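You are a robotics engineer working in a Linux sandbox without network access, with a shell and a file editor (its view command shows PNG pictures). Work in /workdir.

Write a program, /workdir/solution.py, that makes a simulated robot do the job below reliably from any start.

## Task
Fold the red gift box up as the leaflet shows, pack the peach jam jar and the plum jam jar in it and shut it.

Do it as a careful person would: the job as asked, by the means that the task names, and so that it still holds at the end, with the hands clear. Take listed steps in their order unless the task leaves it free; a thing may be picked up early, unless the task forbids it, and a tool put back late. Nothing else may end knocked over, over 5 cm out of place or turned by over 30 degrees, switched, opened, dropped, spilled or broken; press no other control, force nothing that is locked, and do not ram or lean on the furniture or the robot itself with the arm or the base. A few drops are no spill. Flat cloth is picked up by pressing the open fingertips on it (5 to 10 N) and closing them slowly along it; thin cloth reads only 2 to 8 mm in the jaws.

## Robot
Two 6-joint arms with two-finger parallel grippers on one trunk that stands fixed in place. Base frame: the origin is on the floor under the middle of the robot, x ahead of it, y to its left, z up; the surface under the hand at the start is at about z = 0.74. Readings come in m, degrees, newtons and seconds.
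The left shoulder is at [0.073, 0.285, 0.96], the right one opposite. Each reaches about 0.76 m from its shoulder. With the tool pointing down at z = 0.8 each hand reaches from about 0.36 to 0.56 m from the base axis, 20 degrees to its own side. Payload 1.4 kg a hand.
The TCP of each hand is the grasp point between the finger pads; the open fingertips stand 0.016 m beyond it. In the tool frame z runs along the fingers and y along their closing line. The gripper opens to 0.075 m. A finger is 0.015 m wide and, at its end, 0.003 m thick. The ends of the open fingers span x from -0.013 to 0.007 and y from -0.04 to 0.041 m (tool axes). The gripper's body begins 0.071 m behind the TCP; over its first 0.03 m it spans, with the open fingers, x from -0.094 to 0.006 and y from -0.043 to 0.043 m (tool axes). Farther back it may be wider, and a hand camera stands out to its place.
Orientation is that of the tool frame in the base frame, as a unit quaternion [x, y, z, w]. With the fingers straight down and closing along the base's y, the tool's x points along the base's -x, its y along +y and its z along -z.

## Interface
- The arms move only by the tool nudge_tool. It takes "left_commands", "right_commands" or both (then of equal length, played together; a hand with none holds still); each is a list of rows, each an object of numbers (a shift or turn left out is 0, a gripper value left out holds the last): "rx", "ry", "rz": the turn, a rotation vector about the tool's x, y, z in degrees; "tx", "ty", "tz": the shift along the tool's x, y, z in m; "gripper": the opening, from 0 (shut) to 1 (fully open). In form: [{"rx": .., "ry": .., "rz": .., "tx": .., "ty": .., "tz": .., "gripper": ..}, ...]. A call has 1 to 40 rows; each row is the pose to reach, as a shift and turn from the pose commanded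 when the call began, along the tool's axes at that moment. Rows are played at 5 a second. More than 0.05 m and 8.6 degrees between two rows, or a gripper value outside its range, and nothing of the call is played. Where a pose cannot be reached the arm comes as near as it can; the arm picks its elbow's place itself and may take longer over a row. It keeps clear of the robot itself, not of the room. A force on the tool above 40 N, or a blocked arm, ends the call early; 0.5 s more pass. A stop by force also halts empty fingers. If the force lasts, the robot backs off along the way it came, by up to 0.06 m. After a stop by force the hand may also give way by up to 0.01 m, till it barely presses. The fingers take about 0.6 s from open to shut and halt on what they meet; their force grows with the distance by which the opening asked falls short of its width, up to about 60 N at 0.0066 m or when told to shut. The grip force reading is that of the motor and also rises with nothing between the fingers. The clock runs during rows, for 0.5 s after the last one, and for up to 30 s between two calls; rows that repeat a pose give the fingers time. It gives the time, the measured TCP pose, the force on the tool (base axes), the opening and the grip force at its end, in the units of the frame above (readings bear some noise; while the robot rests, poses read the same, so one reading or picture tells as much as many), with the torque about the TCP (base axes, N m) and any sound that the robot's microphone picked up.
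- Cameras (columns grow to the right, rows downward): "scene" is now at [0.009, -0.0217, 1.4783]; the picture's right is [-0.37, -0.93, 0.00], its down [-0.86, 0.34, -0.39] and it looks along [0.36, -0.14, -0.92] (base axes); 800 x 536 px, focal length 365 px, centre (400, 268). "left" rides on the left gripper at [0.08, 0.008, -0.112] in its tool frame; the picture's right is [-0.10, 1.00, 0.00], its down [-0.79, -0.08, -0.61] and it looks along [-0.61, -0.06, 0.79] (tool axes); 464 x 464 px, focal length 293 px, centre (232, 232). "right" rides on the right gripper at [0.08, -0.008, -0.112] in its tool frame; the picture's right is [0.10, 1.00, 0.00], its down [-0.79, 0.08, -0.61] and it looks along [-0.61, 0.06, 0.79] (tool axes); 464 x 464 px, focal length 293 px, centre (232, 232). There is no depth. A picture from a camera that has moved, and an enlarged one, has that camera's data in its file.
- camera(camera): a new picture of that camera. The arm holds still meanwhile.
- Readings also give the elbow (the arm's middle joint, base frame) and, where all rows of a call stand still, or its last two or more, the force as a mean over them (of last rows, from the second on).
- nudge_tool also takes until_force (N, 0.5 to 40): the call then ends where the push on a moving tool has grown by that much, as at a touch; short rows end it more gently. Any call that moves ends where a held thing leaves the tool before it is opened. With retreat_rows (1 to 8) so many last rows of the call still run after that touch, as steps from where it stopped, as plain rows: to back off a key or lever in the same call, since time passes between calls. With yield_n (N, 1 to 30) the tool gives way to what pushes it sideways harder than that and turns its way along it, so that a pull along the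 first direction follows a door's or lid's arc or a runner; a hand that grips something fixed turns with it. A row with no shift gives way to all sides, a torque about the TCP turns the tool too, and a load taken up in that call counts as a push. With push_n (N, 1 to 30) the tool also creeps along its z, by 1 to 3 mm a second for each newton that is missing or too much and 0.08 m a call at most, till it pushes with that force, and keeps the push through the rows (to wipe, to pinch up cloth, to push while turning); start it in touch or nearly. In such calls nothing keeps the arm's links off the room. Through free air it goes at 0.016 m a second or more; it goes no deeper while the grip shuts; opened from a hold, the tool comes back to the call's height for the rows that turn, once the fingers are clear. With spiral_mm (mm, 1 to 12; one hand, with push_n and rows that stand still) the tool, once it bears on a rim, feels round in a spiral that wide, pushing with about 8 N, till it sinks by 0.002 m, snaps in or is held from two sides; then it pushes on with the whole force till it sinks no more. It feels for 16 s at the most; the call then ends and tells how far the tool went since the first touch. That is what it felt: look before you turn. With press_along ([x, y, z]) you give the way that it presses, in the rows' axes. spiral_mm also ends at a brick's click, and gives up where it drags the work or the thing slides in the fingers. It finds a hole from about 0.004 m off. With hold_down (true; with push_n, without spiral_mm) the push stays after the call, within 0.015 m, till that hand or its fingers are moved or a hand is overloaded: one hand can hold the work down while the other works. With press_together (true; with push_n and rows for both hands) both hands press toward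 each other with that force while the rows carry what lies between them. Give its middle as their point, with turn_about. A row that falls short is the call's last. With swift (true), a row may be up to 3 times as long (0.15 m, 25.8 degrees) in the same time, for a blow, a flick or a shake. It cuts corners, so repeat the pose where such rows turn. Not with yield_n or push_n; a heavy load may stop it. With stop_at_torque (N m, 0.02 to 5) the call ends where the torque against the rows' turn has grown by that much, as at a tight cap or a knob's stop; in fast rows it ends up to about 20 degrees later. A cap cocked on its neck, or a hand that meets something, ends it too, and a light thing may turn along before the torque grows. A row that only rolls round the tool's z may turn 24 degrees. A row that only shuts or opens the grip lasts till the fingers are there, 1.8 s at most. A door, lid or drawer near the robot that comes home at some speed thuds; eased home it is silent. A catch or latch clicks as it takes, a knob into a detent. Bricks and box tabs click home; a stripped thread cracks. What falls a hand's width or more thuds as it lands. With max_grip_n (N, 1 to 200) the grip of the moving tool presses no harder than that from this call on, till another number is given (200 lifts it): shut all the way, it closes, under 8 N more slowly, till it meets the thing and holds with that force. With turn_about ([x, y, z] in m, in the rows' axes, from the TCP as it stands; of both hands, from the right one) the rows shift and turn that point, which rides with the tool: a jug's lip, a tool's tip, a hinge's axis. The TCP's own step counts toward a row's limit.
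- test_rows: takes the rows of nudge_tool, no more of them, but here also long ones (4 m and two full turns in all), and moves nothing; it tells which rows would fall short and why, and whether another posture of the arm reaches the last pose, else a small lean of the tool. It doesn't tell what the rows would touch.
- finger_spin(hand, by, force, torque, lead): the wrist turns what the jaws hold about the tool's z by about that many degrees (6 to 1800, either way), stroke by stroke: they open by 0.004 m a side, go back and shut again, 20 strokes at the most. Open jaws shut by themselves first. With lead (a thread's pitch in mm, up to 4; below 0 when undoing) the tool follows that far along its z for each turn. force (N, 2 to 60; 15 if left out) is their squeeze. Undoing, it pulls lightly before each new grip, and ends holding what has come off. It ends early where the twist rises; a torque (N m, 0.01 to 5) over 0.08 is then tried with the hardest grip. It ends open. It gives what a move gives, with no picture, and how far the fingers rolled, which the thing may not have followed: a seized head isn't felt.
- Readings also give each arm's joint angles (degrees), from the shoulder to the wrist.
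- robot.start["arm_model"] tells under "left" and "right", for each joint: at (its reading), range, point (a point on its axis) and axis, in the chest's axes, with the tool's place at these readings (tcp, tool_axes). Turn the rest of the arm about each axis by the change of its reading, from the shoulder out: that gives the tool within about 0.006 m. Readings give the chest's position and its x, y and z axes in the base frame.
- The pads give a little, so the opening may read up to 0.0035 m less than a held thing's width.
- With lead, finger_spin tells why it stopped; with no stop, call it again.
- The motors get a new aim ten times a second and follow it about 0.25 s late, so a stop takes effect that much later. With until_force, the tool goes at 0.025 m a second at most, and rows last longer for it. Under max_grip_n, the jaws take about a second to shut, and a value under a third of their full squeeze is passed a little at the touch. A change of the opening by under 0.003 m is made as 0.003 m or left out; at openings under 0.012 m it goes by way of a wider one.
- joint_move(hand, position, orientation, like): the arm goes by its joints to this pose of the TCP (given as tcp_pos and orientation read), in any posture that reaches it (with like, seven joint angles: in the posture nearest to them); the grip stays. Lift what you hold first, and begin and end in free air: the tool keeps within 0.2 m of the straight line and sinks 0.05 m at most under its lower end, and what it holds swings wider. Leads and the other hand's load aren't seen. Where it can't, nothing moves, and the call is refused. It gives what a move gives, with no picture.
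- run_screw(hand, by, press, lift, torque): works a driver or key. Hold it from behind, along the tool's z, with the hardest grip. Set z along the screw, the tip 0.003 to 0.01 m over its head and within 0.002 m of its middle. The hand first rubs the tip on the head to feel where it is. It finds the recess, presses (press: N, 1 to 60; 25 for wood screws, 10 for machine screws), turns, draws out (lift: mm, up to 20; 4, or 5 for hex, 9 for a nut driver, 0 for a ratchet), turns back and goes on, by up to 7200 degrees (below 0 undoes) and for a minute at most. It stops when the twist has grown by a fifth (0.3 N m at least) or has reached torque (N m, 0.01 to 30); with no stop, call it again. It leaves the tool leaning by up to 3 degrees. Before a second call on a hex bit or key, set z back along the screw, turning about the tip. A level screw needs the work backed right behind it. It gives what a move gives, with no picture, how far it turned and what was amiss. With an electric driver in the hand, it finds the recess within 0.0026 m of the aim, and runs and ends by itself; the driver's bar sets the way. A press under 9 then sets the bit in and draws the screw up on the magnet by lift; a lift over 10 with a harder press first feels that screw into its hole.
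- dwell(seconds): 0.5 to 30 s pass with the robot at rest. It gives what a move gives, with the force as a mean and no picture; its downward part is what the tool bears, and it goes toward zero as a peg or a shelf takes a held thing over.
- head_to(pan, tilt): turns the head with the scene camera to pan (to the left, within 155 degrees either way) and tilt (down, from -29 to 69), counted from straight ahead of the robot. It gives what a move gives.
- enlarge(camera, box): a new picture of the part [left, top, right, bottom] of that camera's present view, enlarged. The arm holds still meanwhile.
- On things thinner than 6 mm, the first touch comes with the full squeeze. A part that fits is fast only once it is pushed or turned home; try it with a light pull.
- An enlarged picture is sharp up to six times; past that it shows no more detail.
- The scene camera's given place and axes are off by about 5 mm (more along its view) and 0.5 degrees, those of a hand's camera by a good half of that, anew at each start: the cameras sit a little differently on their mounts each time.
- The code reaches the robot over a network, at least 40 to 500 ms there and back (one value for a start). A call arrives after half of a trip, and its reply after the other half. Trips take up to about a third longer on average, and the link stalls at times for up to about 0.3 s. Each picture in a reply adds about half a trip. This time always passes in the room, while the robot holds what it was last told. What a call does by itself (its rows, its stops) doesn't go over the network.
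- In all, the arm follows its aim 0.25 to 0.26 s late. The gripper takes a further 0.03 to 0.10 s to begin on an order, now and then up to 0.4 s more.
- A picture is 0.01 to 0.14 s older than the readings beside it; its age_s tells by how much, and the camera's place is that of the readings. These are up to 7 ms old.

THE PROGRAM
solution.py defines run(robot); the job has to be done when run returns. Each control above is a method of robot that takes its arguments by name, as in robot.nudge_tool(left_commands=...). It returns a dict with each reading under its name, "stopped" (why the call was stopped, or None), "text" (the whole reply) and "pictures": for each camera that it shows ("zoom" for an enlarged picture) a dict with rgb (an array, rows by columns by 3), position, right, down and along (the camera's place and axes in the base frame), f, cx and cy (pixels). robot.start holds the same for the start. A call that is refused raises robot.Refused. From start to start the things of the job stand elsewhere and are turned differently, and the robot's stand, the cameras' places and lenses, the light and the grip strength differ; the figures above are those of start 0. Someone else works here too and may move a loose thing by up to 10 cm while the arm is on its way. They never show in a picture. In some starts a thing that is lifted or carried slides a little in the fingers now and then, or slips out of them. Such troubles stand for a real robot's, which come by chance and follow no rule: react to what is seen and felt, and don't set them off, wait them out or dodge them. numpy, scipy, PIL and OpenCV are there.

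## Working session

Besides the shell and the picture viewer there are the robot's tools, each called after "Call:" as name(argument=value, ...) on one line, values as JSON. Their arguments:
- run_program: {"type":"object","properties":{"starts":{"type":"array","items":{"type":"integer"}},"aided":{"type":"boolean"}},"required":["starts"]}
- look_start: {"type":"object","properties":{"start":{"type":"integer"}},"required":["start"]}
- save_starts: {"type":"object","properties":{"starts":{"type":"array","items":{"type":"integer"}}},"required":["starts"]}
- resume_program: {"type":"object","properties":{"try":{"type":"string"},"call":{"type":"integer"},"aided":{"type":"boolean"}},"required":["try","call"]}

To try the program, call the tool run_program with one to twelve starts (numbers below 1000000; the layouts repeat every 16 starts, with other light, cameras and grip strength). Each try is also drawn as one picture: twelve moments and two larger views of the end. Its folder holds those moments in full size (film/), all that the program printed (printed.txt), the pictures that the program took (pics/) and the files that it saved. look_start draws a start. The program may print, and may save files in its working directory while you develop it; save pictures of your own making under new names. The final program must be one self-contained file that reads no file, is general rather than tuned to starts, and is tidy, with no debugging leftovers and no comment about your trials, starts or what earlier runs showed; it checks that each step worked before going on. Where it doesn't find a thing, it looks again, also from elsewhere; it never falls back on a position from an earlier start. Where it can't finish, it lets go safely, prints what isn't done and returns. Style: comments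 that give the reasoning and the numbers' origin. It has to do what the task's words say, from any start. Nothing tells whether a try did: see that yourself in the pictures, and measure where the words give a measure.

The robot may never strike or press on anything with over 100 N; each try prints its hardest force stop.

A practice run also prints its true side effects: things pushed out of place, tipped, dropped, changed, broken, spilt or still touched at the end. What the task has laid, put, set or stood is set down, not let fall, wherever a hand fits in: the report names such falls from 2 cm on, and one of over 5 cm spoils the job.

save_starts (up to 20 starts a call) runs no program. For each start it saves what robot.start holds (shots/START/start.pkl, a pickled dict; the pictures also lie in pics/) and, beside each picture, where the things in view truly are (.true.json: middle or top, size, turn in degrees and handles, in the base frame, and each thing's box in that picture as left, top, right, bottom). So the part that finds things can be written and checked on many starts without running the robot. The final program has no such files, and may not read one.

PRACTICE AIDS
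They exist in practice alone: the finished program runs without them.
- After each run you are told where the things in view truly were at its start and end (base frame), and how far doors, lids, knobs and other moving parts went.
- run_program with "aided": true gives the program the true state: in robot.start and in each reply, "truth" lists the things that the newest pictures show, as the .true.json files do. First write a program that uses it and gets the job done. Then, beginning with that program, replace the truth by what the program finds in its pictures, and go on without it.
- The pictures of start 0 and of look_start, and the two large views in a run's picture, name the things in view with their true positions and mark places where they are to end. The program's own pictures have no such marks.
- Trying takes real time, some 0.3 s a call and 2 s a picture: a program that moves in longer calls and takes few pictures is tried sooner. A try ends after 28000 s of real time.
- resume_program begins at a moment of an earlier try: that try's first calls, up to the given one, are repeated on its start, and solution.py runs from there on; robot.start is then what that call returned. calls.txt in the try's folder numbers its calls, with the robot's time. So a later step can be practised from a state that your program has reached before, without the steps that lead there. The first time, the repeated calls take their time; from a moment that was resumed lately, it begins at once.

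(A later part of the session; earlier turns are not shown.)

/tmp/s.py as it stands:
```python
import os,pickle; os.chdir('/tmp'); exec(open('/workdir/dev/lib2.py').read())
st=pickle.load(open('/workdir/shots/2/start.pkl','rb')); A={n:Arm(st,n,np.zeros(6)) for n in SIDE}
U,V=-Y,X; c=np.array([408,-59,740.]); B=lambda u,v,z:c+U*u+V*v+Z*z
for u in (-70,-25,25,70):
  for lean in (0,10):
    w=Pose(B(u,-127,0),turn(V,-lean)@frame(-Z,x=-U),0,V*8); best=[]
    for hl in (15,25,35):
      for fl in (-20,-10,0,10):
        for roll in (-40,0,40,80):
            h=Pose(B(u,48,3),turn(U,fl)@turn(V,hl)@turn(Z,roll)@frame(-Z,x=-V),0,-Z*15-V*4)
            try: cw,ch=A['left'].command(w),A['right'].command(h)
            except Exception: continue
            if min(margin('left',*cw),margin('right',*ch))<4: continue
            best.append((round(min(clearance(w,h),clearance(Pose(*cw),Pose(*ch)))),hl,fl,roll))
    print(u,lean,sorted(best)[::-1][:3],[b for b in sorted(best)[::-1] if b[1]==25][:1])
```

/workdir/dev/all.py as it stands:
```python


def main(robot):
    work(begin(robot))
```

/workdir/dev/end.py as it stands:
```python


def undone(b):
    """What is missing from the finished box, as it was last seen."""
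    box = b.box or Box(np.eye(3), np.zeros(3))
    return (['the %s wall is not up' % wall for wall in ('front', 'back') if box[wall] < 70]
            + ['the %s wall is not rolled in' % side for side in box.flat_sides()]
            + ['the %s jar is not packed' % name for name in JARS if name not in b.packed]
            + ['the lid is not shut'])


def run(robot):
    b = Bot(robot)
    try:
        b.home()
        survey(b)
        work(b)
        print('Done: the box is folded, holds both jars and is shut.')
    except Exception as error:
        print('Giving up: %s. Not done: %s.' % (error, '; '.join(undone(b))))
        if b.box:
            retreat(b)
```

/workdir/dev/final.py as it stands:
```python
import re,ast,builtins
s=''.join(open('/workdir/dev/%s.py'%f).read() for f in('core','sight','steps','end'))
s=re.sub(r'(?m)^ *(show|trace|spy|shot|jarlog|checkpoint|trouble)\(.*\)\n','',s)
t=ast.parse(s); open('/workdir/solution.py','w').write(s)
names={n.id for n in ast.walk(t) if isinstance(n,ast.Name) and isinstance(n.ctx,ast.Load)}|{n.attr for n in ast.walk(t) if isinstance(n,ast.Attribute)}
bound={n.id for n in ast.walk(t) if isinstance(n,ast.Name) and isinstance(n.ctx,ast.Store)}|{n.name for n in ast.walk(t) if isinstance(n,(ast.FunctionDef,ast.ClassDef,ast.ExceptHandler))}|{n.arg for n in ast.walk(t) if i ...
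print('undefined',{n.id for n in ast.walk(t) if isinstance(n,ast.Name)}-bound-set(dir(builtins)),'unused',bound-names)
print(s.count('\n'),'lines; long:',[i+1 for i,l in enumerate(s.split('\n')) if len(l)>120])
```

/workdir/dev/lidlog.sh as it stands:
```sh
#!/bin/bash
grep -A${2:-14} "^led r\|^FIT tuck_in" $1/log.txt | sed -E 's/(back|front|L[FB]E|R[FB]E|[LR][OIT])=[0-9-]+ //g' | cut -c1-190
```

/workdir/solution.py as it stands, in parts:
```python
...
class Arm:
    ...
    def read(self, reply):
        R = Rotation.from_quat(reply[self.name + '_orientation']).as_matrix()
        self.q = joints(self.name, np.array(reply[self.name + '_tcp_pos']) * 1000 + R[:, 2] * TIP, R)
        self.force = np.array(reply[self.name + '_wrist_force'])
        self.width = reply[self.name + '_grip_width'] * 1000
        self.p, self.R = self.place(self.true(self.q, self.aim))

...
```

```bash
cd /workdir; sed -E 's/(back|front|L[FB]E|R[FB]E|[LR][OIT])=[0-9-]+ //g' runs/073_start311/log.txt | cut -c1-190 | tail -14
```

```text
wing flat r t773 tip [ 45.3   9.3 131.9] err [ 5.3 -0.3  1.9] F [ 4.8 -1.3  2.1] w7.1/49 | lid=36 tuck=65 | box [-1. -1.] 0 0
led r t775 tip [ 45.6  -3.1 120.3] err [ 5.6 -1.   1.7] F [ 4.6 -0.8 -0.3] w7.1/49 | lid=48 tuck=65 | box [-2. -1.] 0 0
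FIT tuck_in ['.', 'left', 15, 1, 26] 
wing free l t778 tip [-114.9   -0.7  116.3] err [ 0.1  1.4 -2.3] F [1.  1.1 0.1] w20.1/0 | lid=48 tuck=65 | box [-3.  1.] -1 0
tuck stop l t793 tip [-31.4  -9.4 113.9] err [-5.4 -0.4 -2.9] F [-1.8 -4.9 -1.3] w57.1/2 | lid=46 tuck=115 | box [-6.  2.] -3 0
forked l t795 tip [-29.3 -12.4 101.7] err [-3.3  1.6  3.6] F [-0.6 -2.4  4.5] w57.5/2 | lid=51 tuck=111 | box [-5.  3.] -4 0
wing free r t799 tip [114.  -8. 111.] err [-1.  -1.8 -2.4] F [-0.6 -0.2 -1.5] w19.7/0 | lid=52 tuck=110 | box [-4.  3.] -4 0
  TEXT ['stopped in row 6 (left hand): the held thing left the tool; the commanded pose is now the measured one']
tuck in l t802 tip [-28.9 -25.3  86.8] err [-2.9 -0.6 -5.1] F [0.2 0.7 0.7] w44.5/1 | lid=72 tuck=103 | box [-4.  6.] -5 0
upright l t804 tip [-28.8 -31.2  93.7] err [-2.8 -2.4 -3.7] F [-0.7  0.8  0.8] w47.6/1 | lid=72 tuck=103 | box [-4.  5.] -4 0
pressed l t809 tip [-29.  -49.   66.3] err [-3.   4.4 -1.3] F [-1.4 -1.  11.8] w66.0/0 | lid=91 tuck=88 | box [-5.  2.] -3 0
left l t810 tip [-28.  -54.4  95.1] err [-2.  -1.  -2.4] F [-0.5 -0.5 -0.2] w66.0/0 | lid=91 tuck=88 | box [-5.  2.] -3 0
see look 1 0.83 [ 2.1 -0.5] -0.4 {'RT': -9, 'LT': -11, 'LFE': 3}
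== done call 358 t818 cpu4 [444.   5.] -91 lid=90 tuck=90 LW=105 RW=72 | jars {} {'peach': -41, 'plum': 31}
```

```bash
cd /workdir; export OMP_NUM_THREADS=1; python3 dev/mc.py lid 24 100 | grep -v "^   "; python3 dev/mc.py retry 6 | grep -v "^   "; python3 dev/final.py; python3 -c "import ast;ast.parse(open('solution.py').read())"; wc solution.py; grep -n "show(\|trace(\|log(\|checkpoint\|open(" solution.py | head
```

```text
{'ok': 24} 3.7s each
{'ok': 6} 1.4s each
undefined set() unused {'__getitem__', None, 'run', '__init__', '_'}
1943 lines; long: []
 1943 13395 92888 solution.py
```

```bash
cd /workdir; mkdir -p dev/old/v3; cp dev/core.py dev/steps.py dev/sight.py dev/end.py dev/old/v3/; cp solution.py dev/old/final_v3.py
```

```text
(no output)
```

Call:
run_program(starts=[400,401,402,403,404,406,407,408,410,413,414,415])

```text
start 400: the program ran to its end; ended at 631 s after 267 calls; force stops 0; side effects: none; picture: runs/074_start400/film.png
truly, at the start (base frame, m): red gift box middle [0.279, -0.14, 0.741], turned -121.0 degrees; peach jam jar middle [0.415, 0.109, 0.761], turned -147.0 degrees; red gift box inside top [0.283, -0.142, 0.743], turned -121.0 degrees; plum jam jar middle [0.267, -0.421, 0.761], turned 124.0 degrees; red gift box left front ear middle [0.261, 0.004, 0.741], turned to -0.0 degrees (shut 90.0, open 0.0); red gift box left outer wall middle [0.344, -0.03, 0.741], turned to -0.0 degrees (shut 90.0, open 0.0); red gift box right back ear middle [0.297, -0.285, 0.741], turned to 0.0 degrees (shut 90.0, open 0.0); red gift box left wall top middle [0.363, 0.002, 0.741], turned to 0.0 degrees (shut 90.0, open 0.0); red gift box right inner wall middle [0.177, -0.314, 0.741], turned to 0.0 degrees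 (shut 90.0, open 0.0); red gift box right wall top middle [0.195, -0.282, 0.741], turned to 0.0 degrees (shut 90.0, open 0.0); red gift box right outer wall middle [0.214, -0.25, 0.741], turned to -0.0 degrees (shut 90.0, open 0.0); red gift box front wall middle [0.202, -0.094, 0.741], turned to 0.0 degrees (shut 90.0, open 0.0); red gift box left inner wall middle [0.382, 0.033, 0.741], turned to 0.0 degrees (shut 90.0, open 0.0); red gift box right lid wing middle [0.379, -0.324, 0.741], turned to 0.0 degrees (shut 90.0, open 0.0); red gift box left back ear middle [0.415, -0.087, 0.741], turned to 0.0 degrees (shut 90.0, open 0.0); red gift box back wall middle [0.357, -0.186, 0.741], turned to -0.0 degrees (shut 90.0, open 0.0)
truly, at the end (base frame, m): red gift box middle [0.335, -0.01, 0.742], turned -135.0 degrees; peach jam jar middle [0.365, 0.441, 0.761], turned -146.0 degrees; red gift box inside top [0.338, -0.013, 0.743], turned -135.0 degrees; plum jam jar middle [0.359, -0.459, 0.761], turned 124.0 degrees; red gift box right lid wing middle [0.386, -0.213, 0.742], turned to 0.2 degrees (shut 90.0, open 0.0); red gift box right back ear middle [0.317, -0.154, 0.742], turned to 0.2 degrees (shut 90.0, open 0.0); red gift box right inner wall middle [0.192, -0.152, 0.742], turned to 0.0 degrees (shut 90.0, open 0.0); red gift box tuck flap middle [0.522, -0.198, 0.742], turned to -0.0 degrees (shut 90.0, open 0.0); red gift box right wall top middle [0.218, -0.126, 0.742], turned to -0.0 degrees (shut 90.0, open 0.0); red gift box left inner wall middle [0.478, 0.132, 0.742], turned to -0.0 degrees (shut 90.0, open 0.0); red gift box left front ear middle [0.377, 0.077, 0.775], turned to 88.2 degrees (shut 90.0, open 0.0); red gift box lid middle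 [0.462, -0.137, 0.742], turned to 0.0 degrees (shut 90.0, open 0.0)
truly, parts that move: red gift box left front ear turns from 90 (shut) to 0 (open) degrees: -0 at the start, -75 to 166 on the way, 88.2 at the end; red gift box left outer wall turns from 90 (shut) to 0 (open) degrees: -0 at the start, -0 to -0 on the way, 0 at the end; red gift box right back ear turns from 90 (shut) to 0 (open) degrees: 0 at the start, 0 to 0.2 on the way, 0.2 at the end; red gift box left wall top turns from 90 (shut) to 0 (open) degrees: 0 at the start, 0 to 0 on the way, -0 at the end; red gift box right inner wall turns from 90 (shut) to 0 (open) degrees: 0 at the start, 0 to 0 on the way, 0 at the end; red gift box right wall top turns from 90 (shut) to 0 (open) degrees: 0 at the start, 0 to 0 on the way, -0 at the end; red gift box right outer wall turns from 90 (shut) to 0 (open) degrees: -0 at the start, -0 to 0.2 on the way, 0 at the end; red gift box front wall turns from 90 (shut) to 0 (open) degrees: 0 at the start, 0 to 160.5 on the way, 87.5 at the end
calibrate
shift jar peach left
    broken off: the peach jar has been moved
shift jar peach left
shift jar plum right
begin folding
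begin folding
begin folding
slide
calibrate
turn front ear left
slide
    broken off: the box has been moved
slide
    broken off: the box has been moved
slide
    broken off: the box has been moved
slide
    broken off: the box has been moved
slide
    broken off: the box has been moved
slide
    broken off: the box has been moved
slide
    broken off: the box has been moved
slide
    broken off: the box has been moved
slide
    broken off: the box has been moved
slide
    broken off: the box has been moved
slide
    broken off: the box has been moved
slide
    broken off: the box has been moved
Giving up: "slide" keeps failing. Not done: the back wall is not up; the left wall is not rolled in; the right wall is not rolled in; the peach jar is not packed; the plum jar is not packed; the lid is not shut.

start 401: the program ran to its end; ended at 852 s after 331 calls; force stops 0; side effects: none; picture: runs/074_start401/film.png
truly, at the start (base frame, m): red gift box middle [0.523, -0.17, 0.741], turned 17.0 degrees; peach jam jar middle [0.41, 0.271, 0.761], turned -102.0 degrees; red gift box inside top [0.522, -0.166, 0.743], turned 17.0 degrees; plum jam jar middle [0.542, -0.447, 0.761], turned -83.0 degrees; red gift box left inner wall middle [0.33, -0.229, 0.741], turned to 0.0 degrees (shut 90.0, open 0.0); red gift box left front ear middle [0.439, -0.289, 0.741], turned to -0.0 degrees (shut 90.0, open 0.0); red gift box left wall top middle [0.365, -0.218, 0.741], turned to 0.0 degrees (shut 90.0, open 0.0); red gift box tuck flap middle [0.446, 0.083, 0.741], turned to -0.0 degrees (shut 90.0, open 0.0); red gift box left outer wall middle [0.401, -0.207, 0.741], turned to -0.0 degrees (shut 90.0, open 0.0)
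truly, at the end (base frame, m): red gift box middle [0.437, -0.01, 0.741], turned -90.0 degrees; peach jam jar middle [0.427, 0.023, 0.764], turned -101.0 degrees; red gift box right wall top middle [0.436, -0.1, 0.81], turned to 90.3 degrees (shut 90.0, open 0.0); red gift box right front ear middle [0.405, -0.1, 0.774], turned to 89.5 degrees (shut 90.0, open 0.0); red gift box left wall top middle [0.437, 0.08, 0.81], turned to 83.8 degrees (shut 90.0, open 0.0)
truly, parts that move: red gift box left inner wall turns from 90 (shut) to 0 (open) degrees: 0 at the start, 0 to 96.7 on the way, 95.6 at the end; red gift box left front ear turns from 90 (shut) to 0 (open) degrees: -0 at the start, -50.9 to 165.5 on the way, 89.5 at the end; red gift box left wall top turns from 90 (shut) to 0 (open) degrees: 0 at the start, 0 to 99.4 on the way, 83.8 at the end; red gift box tuck flap turns from 90 (shut) to 0 (open) degrees: -0 at the start, -0 to 114.7 on the way, 88.3 at the end; red gift box left outer wall turns from 90 (shut) to 0 (open) degrees: -0 at the start, -0.4 to 90.4 on the way, 89.6 at the end; red gift box front wall turns from 90 (shut) to 0 (open) degrees: 0 at the start, 0 to 153.7 on the way, 89.3 at the end; red gift box left back ear turns from 90 (shut) to 0 (open) degrees: 0 at the start, 0 to 172 on the way, 89.5 at the end; red gift box left lid wing turns from 90 (shut) to 0 (open) degrees: 0 at the start, -0.3 to 172 on the way, 100 at the end
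calibrate
shift jar peach left
begin folding
begin folding
slide
calibrate
turn front ear left
turn front ear left
turn front ear right
turn front ear right
raise back ear left
raise back ear right
raise walls
pack jar plum right
pack jar peach left
shut lid
Done: the box is folded, holds both jars and is shut.

start 402: the program ran to its end; ended at 798 s after 358 calls; force stops 0; side effects: none; picture: runs/074_start402/film.png
truly, at the start (base frame, m): red gift box middle [0.408, -0.059, 0.741], turned -94.0 degrees; peach jam jar middle [0.488, 0.273, 0.761], turned -65.0 degrees; red gift box inside top [0.412, -0.059, 0.743], turned -94.0 degrees; plum jam jar middle [0.243, -0.339, 0.761], turned -74.0 degrees; red gift box left front ear middle [0.326, 0.062, 0.741], turned to -0.0 degrees (shut 90.0, open 0.0); red gift box left wall top middle [0.418, 0.106, 0.741], turned to 0.0 degrees (shut 90.0, open 0.0); red gift box left inner wall middle [0.42, 0.143, 0.741], turned to 0.0 degrees (shut 90.0, open 0.0); red gift box left outer wall middle [0.416, 0.069, 0.741], turned to -0.0 degrees (shut 90.0, open 0.0); red gift box right front ear middle [0.312, -0.168, 0.741], turned to -0.0 degrees (shut 90.0, open 0.0); red gift box right outer wall middle [0.4, -0.186, 0.741], turned to -0.0 degrees (shut 90.0, open 0.0); red gift box front wall middle [0.318, -0.053, 0.741], turned to 0.0 degrees (shut 90.0, open 0.0); red gift box right wall top middle [0.397, -0.223, 0.741], turned to 0.0 degrees (shut 90.0, open 0.0); red gift box right inner wall middle [0.395, -0.26, 0.741], turned to 0.0 degrees (shut 90.0, open 0.0); red gift box left back ear middle [0.504, 0.051, 0.741], turned to 0.0 degrees (shut 90.0, open 0.0); red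 gift box right back ear middle [0.489, -0.179, 0.741], turned to 0.0 degrees (shut 90.0, open 0.0); red gift box back wall middle [0.498, -0.064, 0.741], turned to -0.0 degrees (shut 90.0, open 0.0)
truly, at the end (base frame, m): red gift box middle [0.43, -0.001, 0.741], turned -88.0 degrees; peach jam jar middle [0.421, 0.034, 0.764], turned -92.0 degrees; red gift box left wall top middle [0.427, 0.089, 0.81], turned to 89.3 degrees (shut 90.0, open 0.0); red gift box right wall top middle [0.434, -0.092, 0.81], turned to 90.0 degrees (shut 90.0, open 0.0); red gift box left front ear middle [0.395, 0.087, 0.774], turned to 89.5 degrees (shut 90.0, open 0.0); red gift box right front ear middle [0.402, -0.093, 0.774], turned to 89.5 degrees (shut 90.0, open 0.0)
truly, parts that move: red gift box left front ear turns from 90 (shut) to 0 (open) degrees: -0 at the start, -75 to 166.6 on the way, 89.5 at the end; red gift box left wall top turns from 90 (shut) to 0 (open) degrees: 0 at the start, 0 to 99.4 on the way, 89.3 at the end; red gift box left inner wall turns from 90 (shut) to 0 (open) degrees: 0 at the start, 0 to 106.7 on the way, 90.1 at the end; red gift box left outer wall turns from 90 (shut) to 0 (open) degrees: -0 at the start, -0 to 90.4 on the way, 89.6 at the end; red gift box right front ear turns from 90 (shut) to 0 (open) degrees: -0 at the start, -75 to 165.7 on the way, 89.5 at the end; red gift box right outer wall turns from 90 (shut) to 0 (open) degrees: -0 at the start, -0 to 90.4 on the way, 89.6 at the end; red gift box front wall turns from 90 (shut) to 0 (open) degrees: 0 at the start, 0 to 160.4 on the way, 89.3 at the end; red gift box right wall top turns from 90 (shut) to 0 (open) degrees: 0 at the start, 0 to 99.2 on the way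, 90 at the end
calibrate
shift jar peach left
shift jar plum right
begin folding
begin folding
begin folding
slide
calibrate
turn front ear left
turn front ear left
turn front ear right
turn front ear right
raise back ear right
raise back ear left
raise walls
pack jar peach left
pack jar plum right
shut lid
Done: the box is folded, holds both jars and is shut.

start 403: the program ran to its end; ended at 752 s after 338 calls; force stops 0; side effects: none; picture: runs/074_start403/film.png
truly, at the start (base frame, m): red gift box middle [0.315, 0.026, 0.741], turned -61.0 degrees; peach jam jar middle [0.432, 0.442, 0.761], turned -4.0 degrees; red gift box inside top [0.319, 0.028, 0.743], turned -61.0 degrees; plum jam jar middle [0.406, -0.322, 0.761], turned -87.0 degrees; red gift box right front ear middle [0.293, -0.118, 0.741], turned to -0.0 degrees (shut 90.0, open 0.0); red gift box front wall middle [0.236, -0.017, 0.741], turned to 0.0 degrees (shut 90.0, open 0.0); red gift box right outer wall middle [0.377, -0.085, 0.741], turned to -0.0 degrees (shut 90.0, open 0.0); red gift box right wall top middle [0.395, -0.118, 0.741], turned to 0.0 degrees (shut 90.0, open 0.0); red gift box right inner wall middle [0.413, -0.15, 0.741], turned to 0.0 degrees (shut 90.0, open 0.0); red gift box left front ear middle [0.181, 0.084, 0.741], turned to -0.0 degrees (shut 90.0, open 0.0); red gift box right back ear middle [0.449, -0.031, 0.741], turned to 0.0 degrees (shut 90.0, open 0.0); red gift box back wall middle [0.394, 0.071, 0.741], turned to -0.0 degrees (shut 90.0, open 0.0); red gift box left outer wall middle [0.253, 0.138, 0.741], turned to -0.0 degrees (shut 90.0, open 0.0); red gift box left wall top middle [0.235, 0.17, 0.741], turned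 to 0.0 degrees (shut 90.0, open 0.0); red gift box left back ear middle [0.337, 0.17, 0.741], turned to 0.0 degrees (shut 90.0, open 0.0); red gift box right lid wing middle [0.524, 0.02, 0.741], turned to 0.0 degrees (shut 90.0, open 0.0)
truly, at the end (base frame, m): red gift box middle [0.428, -0.01, 0.741], turned -89.0 degrees; peach jam jar middle [0.414, 0.025, 0.764], turned -3.0 degrees; red gift box left wall top middle [0.426, 0.08, 0.81], turned to 87.5 degrees (shut 90.0, open 0.0); red gift box right wall top middle [0.429, -0.1, 0.81], turned to 89.2 degrees (shut 90.0, open 0.0); red gift box left front ear middle [0.394, 0.08, 0.774], turned to 89.5 degrees (shut 90.0, open 0.0); red gift box right front ear middle [0.397, -0.101, 0.774], turned to 89.5 degrees (shut 90.0, open 0.0)
truly, parts that move: red gift box right front ear turns from 90 (shut) to 0 (open) degrees: -0 at the start, -75.3 to 166.2 on the way, 89.5 at the end; red gift box front wall turns from 90 (shut) to 0 (open) degrees: 0 at the start, 0 to 160.5 on the way, 89.3 at the end; red gift box right outer wall turns from 90 (shut) to 0 (open) degrees: -0 at the start, -0.2 to 90.4 on the way, 89.6 at the end; red gift box right wall top turns from 90 (shut) to 0 (open) degrees: 0 at the start, 0 to 99.1 on the way, 89.2 at the end; red gift box right inner wall turns from 90 (shut) to 0 (open) degrees: 0 at the start, 0 to 106.3 on the way, 90.2 at the end; red gift box left front ear turns from 90 (shut) to 0 (open) degrees: -0 at the start, -75.3 to 165.9 on the way, 89.5 at the end; red gift box right back ear turns from 90 (shut) to 0 (open) degrees: 0 at the start, 0 to 172 on the way, 89.5 at the end; red gift box back wall turns from 90 (shut) to 0 (open) degrees: -0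 at the start, -0.1 to 91.1 on the way, 91.1 at the end
calibrate
shift jar plum right
begin folding
begin folding
begin folding
slide
calibrate
turn front ear left
slide
turn front ear right
slide
raise back ear right
raise back ear left
raise walls
pack jar peach left
pack jar plum right
shut lid
Done: the box is folded, holds both jars and is shut.

start 404: the program ran to its end; ended at 792 s after 336 calls; force stops 0; side effects: none; picture: runs/074_start404/film.png
truly, at the start (base frame, m): red gift box middle [0.453, 0.066, 0.741], turned -12.0 degrees; peach jam jar middle [0.511, 0.417, 0.761], turned 83.0 degrees; red gift box inside top [0.454, 0.07, 0.743], turned -12.0 degrees; plum jam jar middle [0.439, -0.266, 0.761], turned 17.0 degrees; red gift box left front ear middle [0.322, 0.003, 0.741], turned to -0.0 degrees (shut 90.0, open 0.0); red gift box front wall middle [0.435, -0.022, 0.741], turned to 0.0 degrees (shut 90.0, open 0.0); red gift box left outer wall middle [0.328, 0.092, 0.741], turned to -0.0 degrees (shut 90.0, open 0.0); red gift box left wall top middle [0.292, 0.1, 0.741], turned to 0.0 degrees (shut 90.0, open 0.0); red gift box left inner wall middle [0.256, 0.108, 0.741], turned to 0.0 degrees (shut 90.0, open 0.0); red gift box right front ear middle [0.547, -0.045, 0.741], turned to -0.0 degrees (shut 90.0, open 0.0); red gift box left back ear middle [0.359, 0.177, 0.741], turned to 0.0 degrees (shut 90.0, open 0.0); red gift box back wall middle [0.472, 0.155, 0.741], turned to -0.0 degrees (shut 90.0, open 0.0); red gift box right outer wall middle [0.578, 0.04, 0.741], turned to -0.0 degrees (shut 90.0, open 0.0); red gift box right wall top middle [0.615, 0.032, 0.741], turned to 0.0 degrees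 (shut 90.0, open 0.0); red gift box left lid wing middle [0.385, 0.264, 0.741], turned to 0.0 degrees (shut 90.0, open 0.0); red gift box right back ear middle [0.584, 0.13, 0.741], turned to 0.0 degrees (shut 90.0, open 0.0)
truly, at the end (base frame, m): red gift box middle [0.438, 0.01, 0.741], turned -89.0 degrees; peach jam jar middle [0.428, 0.044, 0.764], turned 83.0 degrees; red gift box left wall top middle [0.436, 0.1, 0.81], turned to 88.7 degrees (shut 90.0, open 0.0); red gift box right wall top middle [0.439, -0.08, 0.81], turned to 89.2 degrees (shut 90.0, open 0.0); red gift box left front ear middle [0.405, 0.1, 0.774], turned to 89.5 degrees (shut 90.0, open 0.0); red gift box right front ear middle [0.408, -0.081, 0.774], turned to 89.5 degrees (shut 90.0, open 0.0)
truly, parts that move: red gift box left front ear turns from 90 (shut) to 0 (open) degrees: -0 at the start, -74.7 to 166.7 on the way, 89.5 at the end; red gift box front wall turns from 90 (shut) to 0 (open) degrees: 0 at the start, 0 to 160.5 on the way, 89.2 at the end; red gift box left outer wall turns from 90 (shut) to 0 (open) degrees: -0 at the start, -0 to 90.4 on the way, 89.6 at the end; red gift box left wall top turns from 90 (shut) to 0 (open) degrees: 0 at the start, 0 to 99.5 on the way, 88.7 at the end; red gift box left inner wall turns from 90 (shut) to 0 (open) degrees: 0 at the start, 0 to 109.3 on the way, 90.7 at the end; red gift box right front ear turns from 90 (shut) to 0 (open) degrees: -0 at the start, -74.7 to 166 on the way, 89.5 at the end; red gift box left back ear turns from 90 (shut) to 0 (open) degrees: 0 at the start, 0 to 172 on the way, 89.5 at the end; red gift box back wall turns from 90 (shut) to 0 (open) degrees: -0 at the start, -0 to 91.1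 on the way, 91.1 at the end
calibrate
shift jar peach left
shift jar plum right
begin folding
slide
calibrate
turn front ear left
turn front ear left
turn front ear right
turn front ear right
raise back ear left
raise back ear right
raise walls
pack jar peach left
pack jar plum right
shut lid
Done: the box is folded, holds both jars and is shut.

start 406: the program ran to its end; ended at 816 s after 327 calls; force stops 0; side effects: none; picture: runs/074_start406/film.png
truly, at the start (base frame, m): red gift box middle [0.369, 0.094, 0.741], turned -157.0 degrees; peach jam jar middle [0.314, 0.37, 0.761], turned 165.0 degrees; red gift box inside top [0.371, 0.09, 0.743], turned -157.0 degrees; plum jam jar middle [0.344, -0.392, 0.761], turned 4.0 degrees; red gift box front wall middle [0.334, 0.177, 0.741], turned to 0.0 degrees (shut 90.0, open 0.0); red gift box left front ear middle [0.44, 0.221, 0.741], turned to -0.0 degrees (shut 90.0, open 0.0); red gift box right front ear middle [0.228, 0.131, 0.741], turned to -0.0 degrees (shut 90.0, open 0.0); red gift box left outer wall middle [0.486, 0.144, 0.741], turned to -0.0 degrees (shut 90.0, open 0.0); red gift box right outer wall middle [0.252, 0.044, 0.741], turned to -0.0 degrees (shut 90.0, open 0.0); red gift box left wall top middle [0.521, 0.159, 0.741], turned to 0.0 degrees (shut 90.0, open 0.0); red gift box right wall top middle [0.217, 0.029, 0.741], turned to 0.0 degrees (shut 90.0, open 0.0); red gift box back wall middle [0.405, 0.011, 0.741], turned to -0.0 degrees (shut 90.0, open 0.0); red gift box left inner wall middle [0.554, 0.173, 0.741], turned to 0.0 degrees (shut 90.0, open 0.0); red gift box right inner wall middle [0.184, 0.015, 0.741], turned to 0.0 degrees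 (shut 90.0, open 0.0); red gift box left back ear middle [0.51, 0.057, 0.741], turned to 0.0 degrees (shut 90.0, open 0.0); red gift box right lid wing middle [0.341, -0.113, 0.741], turned to 0.0 degrees (shut 90.0, open 0.0)
truly, at the end (base frame, m): red gift box middle [0.439, -0.001, 0.741], turned -91.0 degrees; peach jam jar middle [0.432, 0.034, 0.764], turned 167.0 degrees; red gift box right wall top middle [0.437, -0.091, 0.81], turned to 89.8 degrees (shut 90.0, open 0.0); red gift box left wall top middle [0.44, 0.089, 0.81], turned to 89.6 degrees (shut 90.0, open 0.0); red gift box right front ear middle [0.405, -0.091, 0.774], turned to 89.5 degrees (shut 90.0, open 0.0)
truly, parts that move: red gift box front wall turns from 90 (shut) to 0 (open) degrees: 0 at the start, 0 to 161 on the way, 89.3 at the end; red gift box left front ear turns from 90 (shut) to 0 (open) degrees: -0 at the start, -76.9 to 165.8 on the way, 89.5 at the end; red gift box right front ear turns from 90 (shut) to 0 (open) degrees: -0 at the start, -76.9 to 165.4 on the way, 89.5 at the end; red gift box left outer wall turns from 90 (shut) to 0 (open) degrees: -0 at the start, -0 to 90.4 on the way, 89.6 at the end; red gift box right outer wall turns from 90 (shut) to 0 (open) degrees: -0 at the start, -0.3 to 90.4 on the way, 89.6 at the end; red gift box left wall top turns from 90 (shut) to 0 (open) degrees: 0 at the start, 0 to 99.5 on the way, 89.6 at the end; red gift box right wall top turns from 90 (shut) to 0 (open) degrees: 0 at the start, 0 to 99.5 on the way, 89.8 at the end; red gift box back wall turns from 90 (shut) to 0 (open) degrees: -0 at the start, -0 to 91.1 on the way, 91.1 at the end
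calibrate
shift jar peach left
shift jar plum right
begin folding
slide
calibrate
turn front ear left
slide
turn front ear right
slide
raise back ear left
raise back ear right
raise walls
pack jar peach left
pack jar plum right
shut lid
Done: the box is folded, holds both jars and is shut.

start 407: the program ran to its end; ended at 872 s after 341 calls; force stops 0; side effects: none; picture: runs/074_start407/film.png
truly, at the start (base frame, m): red gift box middle [0.398, -0.094, 0.741], turned 178.0 degrees; peach jam jar middle [0.338, 0.173, 0.761], turned 95.0 degrees; red gift box inside top [0.398, -0.098, 0.743], turned 178.0 degrees; plum jam jar middle [0.26, -0.433, 0.761], turned -97.0 degrees; red gift box right front ear middle [0.286, -0.001, 0.741], turned to -0.0 degrees (shut 90.0, open 0.0); red gift box right lid wing middle [0.285, -0.27, 0.741], turned to 0.0 degrees (shut 90.0, open 0.0); red gift box right back ear middle [0.28, -0.179, 0.741], turned to 0.0 degrees (shut 90.0, open 0.0); red gift box lid middle [0.392, -0.274, 0.741], turned to -0.0 degrees (shut 90.0, open 0.0); red gift box back wall middle [0.395, -0.185, 0.741], turned to -0.0 degrees (shut 90.0, open 0.0); red gift box right outer wall middle [0.271, -0.09, 0.741], turned to -0.0 degrees (shut 90.0, open 0.0); red gift box tuck flap middle [0.389, -0.359, 0.741], turned to -0.0 degrees (shut 90.0, open 0.0); red gift box front wall middle [0.401, -0.004, 0.741], turned to 0.0 degrees (shut 90.0, open 0.0); red gift box right wall top middle [0.233, -0.089, 0.741], turned to 0.0 degrees (shut 90.0, open 0.0); red gift box right inner wall middle [0.197, -0.088, 0.741], turned to 0.0 degrees (shut 90.0, open 0.0); red gift box left lid wing middle [0.499,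 -0.277, 0.741], turned to 0.0 degrees (shut 90.0, open 0.0); red gift box left back ear middle [0.51, -0.187, 0.741], turned to 0.0 degrees (shut 90.0, open 0.0)
truly, at the end (base frame, m): red gift box middle [0.414, -0.001, 0.741], turned -89.0 degrees; peach jam jar middle [0.405, 0.034, 0.764], turned 67.0 degrees; red gift box right wall top middle [0.416, -0.091, 0.809], turned to 90.7 degrees (shut 90.0, open 0.0); red gift box left wall top middle [0.412, 0.09, 0.81], turned to 89.3 degrees (shut 90.0, open 0.0); red gift box right front ear middle [0.384, -0.091, 0.774], turned to 89.5 degrees (shut 90.0, open 0.0); red gift box left front ear middle [0.38, 0.089, 0.774], turned to 89.5 degrees (shut 90.0, open 0.0)
truly, parts that move: red gift box right front ear turns from 90 (shut) to 0 (open) degrees: -0 at the start, -71.7 to 164.7 on the way, 89.5 at the end; red gift box right lid wing turns from 90 (shut) to 0 (open) degrees: 0 at the start, 0 to 172 on the way, 103.2 at the end; red gift box right back ear turns from 90 (shut) to 0 (open) degrees: 0 at the start, 0 to 172 on the way, 89.5 at the end; red gift box lid turns from 90 (shut) to 0 (open) degrees: -0 at the start, -0.9 to 91.4 on the way, 91.3 at the end; red gift box back wall turns from 90 (shut) to 0 (open) degrees: -0 at the start, -0 to 91.1 on the way, 91.1 at the end; red gift box right outer wall turns from 90 (shut) to 0 (open) degrees: -0 at the start, -0.3 to 90.4 on the way, 89.6 at the end; red gift box tuck flap turns from 90 (shut) to 0 (open) degrees: -0 at the start, -0 to 114.7 on the way, 88.3 at the end; red gift box front wall turns from 90 (shut) to 0 (open) degrees: 0 at the start, 0 to 159.7 on the way, 89.3 at the end
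calibrate
shift jar peach left
shift jar plum right
begin folding
slide
calibrate
turn front ear left
turn front ear left
turn front ear right
turn front ear right
raise back ear left
raise back ear right
raise walls
pack jar peach left
pack jar plum right
shut lid
Done: the box is folded, holds both jars and is shut.

start 408: the program ran to its end; ended at 757 s after 342 calls; force stops 0; side effects: none; picture: runs/074_start408/film.png
truly, at the start (base frame, m): red gift box middle [0.434, 0.086, 0.741], turned 155.0 degrees; peach jam jar middle [0.303, 0.28, 0.761], turned 113.0 degrees; red gift box inside top [0.433, 0.082, 0.743], turned 155.0 degrees; plum jam jar middle [0.407, -0.349, 0.761], turned -129.0 degrees; red gift box lid middle [0.36, -0.077, 0.741], turned to -0.0 degrees (shut 90.0, open 0.0); red gift box right lid wing middle [0.262, -0.033, 0.741], turned to 0.0 degrees (shut 90.0, open 0.0); red gift box tuck flap middle [0.325, -0.155, 0.741], turned to -0.0 degrees (shut 90.0, open 0.0); red gift box back wall middle [0.397, 0.003, 0.741], turned to -0.0 degrees (shut 90.0, open 0.0); red gift box right back ear middle [0.293, 0.053, 0.741], turned to 0.0 degrees (shut 90.0, open 0.0); red gift box right wall top middle [0.284, 0.154, 0.741], turned to -0.0 degrees (shut 90.0, open 0.0); red gift box right outer wall middle [0.318, 0.139, 0.741], turned to -0.0 degrees (shut 90.0, open 0.0); red gift box left lid wing middle [0.457, -0.122, 0.741], turned to 0.0 degrees (shut 90.0, open 0.0); red gift box right inner wall middle [0.251, 0.17, 0.741], turned to -0.0 degrees (shut 90.0, open 0.0); red gift box right front ear middle [0.367, 0.215, 0.741], turned to -0.0 degrees (shut 90.0, open 0.0); red gift box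 left back ear middle [0.502, -0.043, 0.741], turned to 0.0 degrees (shut 90.0, open 0.0); red gift box front wall middle [0.472, 0.168, 0.741], turned to 0.0 degrees (shut 90.0, open 0.0)
truly, at the end (base frame, m): red gift box middle [0.434, 0.004, 0.741], turned -88.0 degrees; peach jam jar middle [0.422, 0.04, 0.764], turned 85.0 degrees; red gift box left wall top middle [0.431, 0.094, 0.81], turned to 89.8 degrees (shut 90.0, open 0.0); red gift box right wall top middle [0.437, -0.086, 0.81], turned to 89.2 degrees (shut 90.0, open 0.0); red gift box left front ear middle [0.4, 0.093, 0.774], turned to 89.5 degrees (shut 90.0, open 0.0); red gift box right front ear middle [0.405, -0.087, 0.774], turned to 89.5 degrees (shut 90.0, open 0.0)
truly, parts that move: red gift box lid turns from 90 (shut) to 0 (open) degrees: -0 at the start, -0.7 to 91.3 on the way, 91.3 at the end; red gift box right lid wing turns from 90 (shut) to 0 (open) degrees: 0 at the start, 0 to 172 on the way, 103.2 at the end; red gift box tuck flap turns from 90 (shut) to 0 (open) degrees: -0 at the start, -0 to 114.8 on the way, 88.3 at the end; red gift box back wall turns from 90 (shut) to 0 (open) degrees: -0 at the start, -0 to 91.1 on the way, 91.1 at the end; red gift box right back ear turns from 90 (shut) to 0 (open) degrees: 0 at the start, 0 to 172 on the way, 89.5 at the end; red gift box right wall top turns from 90 (shut) to 0 (open) degrees: -0 at the start, -0 to 97.8 on the way, 89.2 at the end; red gift box right outer wall turns from 90 (shut) to 0 (open) degrees: -0 at the start, -0.3 to 90.4 on the way, 89.6 at the end; red gift box left lid wing turns from 90 (shut) to 0 (open) degrees: 0 at the start, 0 to 172 on the way, 99.4 at the end
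calibrate
shift jar peach left
shift jar plum right
begin folding
slide
slide
calibrate
turn front ear left
turn front ear left
turn front ear right
turn front ear right
raise back ear left
raise back ear right
raise walls
pack jar peach left
pack jar plum right
shut lid
Done: the box is folded, holds both jars and is shut.

start 410: the program ran to its end; ended at 762 s after 344 calls; force stops 0; side effects: none; picture: runs/074_start410/film.png
truly, at the start (base frame, m): red gift box middle [0.473, 0.114, 0.741], turned 180.0 degrees; peach jam jar middle [0.351, 0.377, 0.761], turned -92.0 degrees; red gift box inside top [0.473, 0.11, 0.743], turned 180.0 degrees; plum jam jar middle [0.421, -0.369, 0.761], turned 124.0 degrees; red gift box right front ear middle [0.358, 0.203, 0.741], turned to -0.0 degrees (shut 90.0, open 0.0); red gift box right outer wall middle [0.346, 0.114, 0.741], turned to -0.0 degrees (shut 90.0, open 0.0); red gift box right wall top middle [0.308, 0.115, 0.741], turned to 0.0 degrees (shut 90.0, open 0.0); red gift box right inner wall middle [0.271, 0.115, 0.741], turned to 0.0 degrees (shut 90.0, open 0.0); red gift box front wall middle [0.473, 0.204, 0.741], turned to 0.0 degrees (shut 90.0, open 0.0); red gift box right back ear middle [0.358, 0.025, 0.741], turned to 0.0 degrees (shut 90.0, open 0.0); red gift box back wall middle [0.473, 0.023, 0.741], turned to -0.0 degrees (shut 90.0, open 0.0); red gift box left front ear middle [0.588, 0.203, 0.741], turned to -0.0 degrees (shut 90.0, open 0.0); red gift box right lid wing middle [0.365, -0.065, 0.741], turned to 0.0 degrees (shut 90.0, open 0.0); red gift box left outer wall middle [0.601, 0.113, 0.741], turned to -0.0 degrees (shut 90.0, open 0.0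); red gift box lid middle [0.472, -0.066, 0.741], turned to -0.0 degrees (shut 90.0, open 0.0); red gift box left back ear middle [0.588, 0.024, 0.741], turned to 0.0 degrees (shut 90.0, open 0.0)
truly, at the end (base frame, m): red gift box middle [0.444, -0.001, 0.741], turned -89.0 degrees; peach jam jar middle [0.433, 0.034, 0.764], turned -90.0 degrees; red gift box left wall top middle [0.442, 0.089, 0.81], turned to 90.0 degrees (shut 90.0, open 0.0); red gift box left front ear middle [0.41, 0.088, 0.774], turned to 89.5 degrees (shut 90.0, open 0.0); red gift box right wall top middle [0.445, -0.091, 0.81], turned to 89.8 degrees (shut 90.0, open 0.0); red gift box left outer wall middle [0.442, 0.092, 0.776], turned to 89.6 degrees (shut 90.0, open 0.0)
truly, parts that move: red gift box right front ear turns from 90 (shut) to 0 (open) degrees: -0 at the start, -49.3 to 165.5 on the way, 89.5 at the end; red gift box right outer wall turns from 90 (shut) to 0 (open) degrees: -0 at the start, -0.5 to 90.4 on the way, 89.6 at the end; red gift box right wall top turns from 90 (shut) to 0 (open) degrees: 0 at the start, 0 to 99.3 on the way, 89.8 at the end; red gift box right inner wall turns from 90 (shut) to 0 (open) degrees: 0 at the start, 0 to 102 on the way, 89.6 at the end; red gift box front wall turns from 90 (shut) to 0 (open) degrees: 0 at the start, 0 to 153.2 on the way, 89.3 at the end; red gift box right back ear turns from 90 (shut) to 0 (open) degrees: 0 at the start, 0 to 172 on the way, 89.5 at the end; red gift box back wall turns from 90 (shut) to 0 (open) degrees: -0 at the start, -0 to 91.1 on the way, 91.1 at the end; red gift box left front ear turns from 90 (shut) to 0 (open) degrees: -0 at the start, -49.3 to 166.6 on the way, 89.5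 at the end
calibrate
shift jar peach left
shift jar plum right
begin folding
begin folding
slide
calibrate
turn front ear left
turn front ear left
turn front ear right
turn front ear right
raise back ear left
raise back ear right
raise walls
pack jar peach left
pack jar plum right
shut lid
Done: the box is folded, holds both jars and is shut.

start 413: the program ran to its end; ended at 829 s after 365 calls; force stops 0; side effects: none; picture: runs/074_start413/film.png
truly, at the start (base frame, m): red gift box middle [0.393, 0.063, 0.741], turned -83.0 degrees; peach jam jar middle [0.379, 0.373, 0.761], turned 123.0 degrees; red gift box inside top [0.397, 0.063, 0.743], turned -83.0 degrees; plum jam jar middle [0.475, -0.242, 0.761], turned 105.0 degrees; red gift box right front ear middle [0.318, -0.062, 0.741], turned to -0.0 degrees (shut 90.0, open 0.0); red gift box right outer wall middle [0.408, -0.064, 0.741], turned to -0.0 degrees (shut 90.0, open 0.0); red gift box right wall top middle [0.412, -0.101, 0.741], turned to 0.0 degrees (shut 90.0, open 0.0); red gift box right inner wall middle [0.416, -0.137, 0.741], turned to 0.0 degrees (shut 90.0, open 0.0); red gift box front wall middle [0.303, 0.053, 0.741], turned to 0.0 degrees (shut 90.0, open 0.0); red gift box right back ear middle [0.495, -0.041, 0.741], turned to 0.0 degrees (shut 90.0, open 0.0); red gift box back wall middle [0.483, 0.073, 0.741], turned to -0.0 degrees (shut 90.0, open 0.0); red gift box left front ear middle [0.291, 0.167, 0.741], turned to -0.0 degrees (shut 90.0, open 0.0); red gift box right lid wing middle [0.584, -0.023, 0.741], turned to 0.0 degrees (shut 90.0, open 0.0); red gift box left outer wall middle [0.378, 0.19, 0.741], turned to -0.0 degrees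 (shut 90.0, open 0.0); red gift box lid middle [0.571, 0.084, 0.741], turned to -0.0 degrees (shut 90.0, open 0.0); red gift box left back ear middle [0.468, 0.188, 0.741], turned to 0.0 degrees (shut 90.0, open 0.0)
truly, at the end (base frame, m): red gift box middle [0.445, 0.001, 0.741], turned -90.0 degrees; peach jam jar middle [0.434, 0.036, 0.764], turned 123.0 degrees; red gift box right wall top middle [0.445, -0.089, 0.81], turned to 89.3 degrees (shut 90.0, open 0.0); red gift box left wall top middle [0.445, 0.091, 0.81], turned to 89.8 degrees (shut 90.0, open 0.0)
truly, parts that move: red gift box right front ear turns from 90 (shut) to 0 (open) degrees: -0 at the start, -74.3 to 166.6 on the way, 89.5 at the end; red gift box right outer wall turns from 90 (shut) to 0 (open) degrees: -0 at the start, -0 to 90.4 on the way, 89.6 at the end; red gift box right wall top turns from 90 (shut) to 0 (open) degrees: 0 at the start, 0 to 99.1 on the way, 89.3 at the end; red gift box right inner wall turns from 90 (shut) to 0 (open) degrees: 0 at the start, 0 to 108.2 on the way, 90.1 at the end; red gift box front wall turns from 90 (shut) to 0 (open) degrees: 0 at the start, 0 to 160.2 on the way, 89.3 at the end; red gift box right back ear turns from 90 (shut) to 0 (open) degrees: 0 at the start, 0 to 172 on the way, 89.5 at the end; red gift box back wall turns from 90 (shut) to 0 (open) degrees: -0 at the start, -0.1 to 91.1 on the way, 91.1 at the end; red gift box left front ear turns from 90 (shut) to 0 (open) degrees: -0 at the start, -74.3 to 165.7 on the way, 89.5 at the end
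calibrate
shift jar peach left
shift jar plum right
begin folding
begin folding
begin folding
begin folding
slide
calibrate
turn front ear left
turn front ear left
turn front ear right
turn front ear right
raise back ear right
raise back ear left
raise walls
pack jar peach left
pack jar plum right
shut lid
Done: the box is folded, holds both jars and is shut.

start 414: the program ran to its end; ended at 815 s after 345 calls; force stops 0; side effects: none; picture: runs/074_start414/film.png
truly, at the start (base frame, m): red gift box middle [0.374, 0.066, 0.741], turned 176.0 degrees; peach jam jar middle [0.348, 0.435, 0.761], turned -14.0 degrees; red gift box inside top [0.374, 0.062, 0.743], turned 176.0 degrees; plum jam jar middle [0.409, -0.286, 0.761], turned -45.0 degrees; red gift box lid middle [0.362, -0.113, 0.741], turned to -0.0 degrees (shut 90.0, open 0.0); red gift box back wall middle [0.368, -0.025, 0.741], turned to -0.0 degrees (shut 90.0, open 0.0); red gift box right lid wing middle [0.255, -0.106, 0.741], turned to 0.0 degrees (shut 90.0, open 0.0); red gift box right back ear middle [0.253, -0.015, 0.741], turned to 0.0 degrees (shut 90.0, open 0.0); red gift box tuck flap middle [0.356, -0.198, 0.741], turned to -0.0 degrees (shut 90.0, open 0.0); red gift box right front ear middle [0.265, 0.162, 0.741], turned to -0.0 degrees (shut 90.0, open 0.0); red gift box front wall middle [0.38, 0.156, 0.741], turned to 0.0 degrees (shut 90.0, open 0.0); red gift box left lid wing middle [0.469, -0.12, 0.741], turned to 0.0 degrees (shut 90.0, open 0.0); red gift box left back ear middle [0.483, -0.031, 0.741], turned to 0.0 degrees (shut 90.0, open 0.0); red gift box right outer wall middle [0.247, 0.074, 0.741], turned to -0.0 degrees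 (shut 90.0, open 0.0); red gift box right wall top middle [0.21, 0.077, 0.741], turned to -0.0 degrees (shut 90.0, open 0.0); red gift box left front ear middle [0.495, 0.147, 0.741], turned to -0.0 degrees (shut 90.0, open 0.0)
truly, at the end (base frame, m): red gift box middle [0.439, -0.002, 0.741], turned -93.0 degrees; peach jam jar middle [0.427, 0.035, 0.764], turned -47.0 degrees; red gift box right wall top middle [0.433, -0.092, 0.81], turned to 89.4 degrees (shut 90.0, open 0.0); red gift box left wall top middle [0.444, 0.088, 0.81], turned to 88.9 degrees (shut 90.0, open 0.0); red gift box left front ear middle [0.412, 0.09, 0.774], turned to 89.5 degrees (shut 90.0, open 0.0)
truly, parts that move: red gift box lid turns from 90 (shut) to 0 (open) degrees: -0 at the start, -1.5 to 91.3 on the way, 91.3 at the end; red gift box back wall turns from 90 (shut) to 0 (open) degrees: -0 at the start, -0 to 91.1 on the way, 91.1 at the end; red gift box right lid wing turns from 90 (shut) to 0 (open) degrees: 0 at the start, 0 to 172 on the way, 103.2 at the end; red gift box right back ear turns from 90 (shut) to 0 (open) degrees: 0 at the start, 0 to 172 on the way, 89.5 at the end; red gift box tuck flap turns from 90 (shut) to 0 (open) degrees: -0 at the start, -0 to 114.7 on the way, 88.3 at the end; red gift box right front ear turns from 90 (shut) to 0 (open) degrees: -0 at the start, -74.3 to 165.7 on the way, 89.5 at the end; red gift box front wall turns from 90 (shut) to 0 (open) degrees: 0 at the start, 0 to 160.5 on the way, 89.2 at the end; red gift box left lid wing turns from 90 (shut) to 0 (open) degrees: 0 at the start, 0 to 172 on the way, 100 at the end
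calibrate
shift jar plum right
begin folding
slide
calibrate
turn front ear left
turn front ear left
turn front ear right
turn front ear right
raise back ear left
raise back ear right
raise walls
pack jar peach left
pack jar plum right
    broken off: the box has been moved
pack jar plum right
shut lid
Done: the box is folded, holds both jars and is shut.

start 415: the program ran to its end; ended at 841 s after 339 calls; force stops 0; side effects: none; picture: runs/074_start415/film.png
truly, at the start (base frame, m): red gift box middle [0.385, -0.063, 0.741], turned -7.0 degrees; peach jam jar middle [0.396, 0.323, 0.761], turned -144.0 degrees; red gift box inside top [0.385, -0.059, 0.743], turned -7.0 degrees; plum jam jar middle [0.282, -0.354, 0.761], turned -50.0 degrees; red gift box front wall middle [0.374, -0.152, 0.741], turned to 0.0 degrees (shut 90.0, open 0.0); red gift box left front ear middle [0.26, -0.138, 0.741], turned to -0.0 degrees (shut 90.0, open 0.0); red gift box right front ear middle [0.488, -0.165, 0.741], turned to -0.0 degrees (shut 90.0, open 0.0); red gift box left outer wall middle [0.258, -0.048, 0.741], turned to -0.0 degrees (shut 90.0, open 0.0); red gift box left wall top middle [0.221, -0.043, 0.741], turned to -0.0 degrees (shut 90.0, open 0.0); red gift box right outer wall middle [0.511, -0.078, 0.741], turned to -0.0 degrees (shut 90.0, open 0.0); red gift box left inner wall middle [0.184, -0.039, 0.741], turned to -0.0 degrees (shut 90.0, open 0.0); red gift box back wall middle [0.395, 0.027, 0.741], turned to -0.0 degrees (shut 90.0, open 0.0); red gift box right wall top middle [0.548, -0.083, 0.741], turned to 0.0 degrees (shut 90.0, open 0.0); red gift box left back ear middle [0.281, 0.039, 0.741], turned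 to 0.0 degrees (shut 90.0, open 0.0); red gift box right inner wall middle [0.585, -0.087, 0.741], turned to 0.0 degrees (shut 90.0, open 0.0); red gift box right back ear middle [0.509, 0.012, 0.741], turned to 0.0 degrees (shut 90.0, open 0.0)
truly, at the end (base frame, m): red gift box middle [0.434, -0.005, 0.741], turned -93.0 degrees; peach jam jar middle [0.432, 0.031, 0.764], turned -176.0 degrees; red gift box right wall top middle [0.43, -0.096, 0.81], turned to 89.2 degrees (shut 90.0, open 0.0); red gift box left wall top middle [0.439, 0.085, 0.81], turned to 89.6 degrees (shut 90.0, open 0.0)
truly, parts that move: red gift box front wall turns from 90 (shut) to 0 (open) degrees: 0 at the start, 0 to 160.6 on the way, 89.3 at the end; red gift box left front ear turns from 90 (shut) to 0 (open) degrees: -0 at the start, -75.6 to 166.3 on the way, 89.5 at the end; red gift box right front ear turns from 90 (shut) to 0 (open) degrees: -0 at the start, -75.6 to 166.2 on the way, 89.5 at the end; red gift box left outer wall turns from 90 (shut) to 0 (open) degrees: -0 at the start, -0 to 90.4 on the way, 89.6 at the end; red gift box left wall top turns from 90 (shut) to 0 (open) degrees: -0 at the start, -0 to 98.6 on the way, 89.6 at the end; red gift box right outer wall turns from 90 (shut) to 0 (open) degrees: -0 at the start, -0 to 90.4 on the way, 89.6 at the end; red gift box left inner wall turns from 90 (shut) to 0 (open) degrees: -0 at the start, -0 to 98.7 on the way, 89.7 at the end; red gift box back wall turns from 90 (shut) to 0 (open) degrees: -0 at the start, -0 to 91.1 on the way, 91.1 at the end
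calibrate
shift jar peach left
shift jar plum right
begin folding
slide
calibrate
turn front ear left
turn front ear left
turn front ear right
turn front ear right
raise back ear left
raise back ear right
raise walls
pack jar peach left
pack jar plum right
shut lid
Done: the box is folded, holds both jars and is shut.
```

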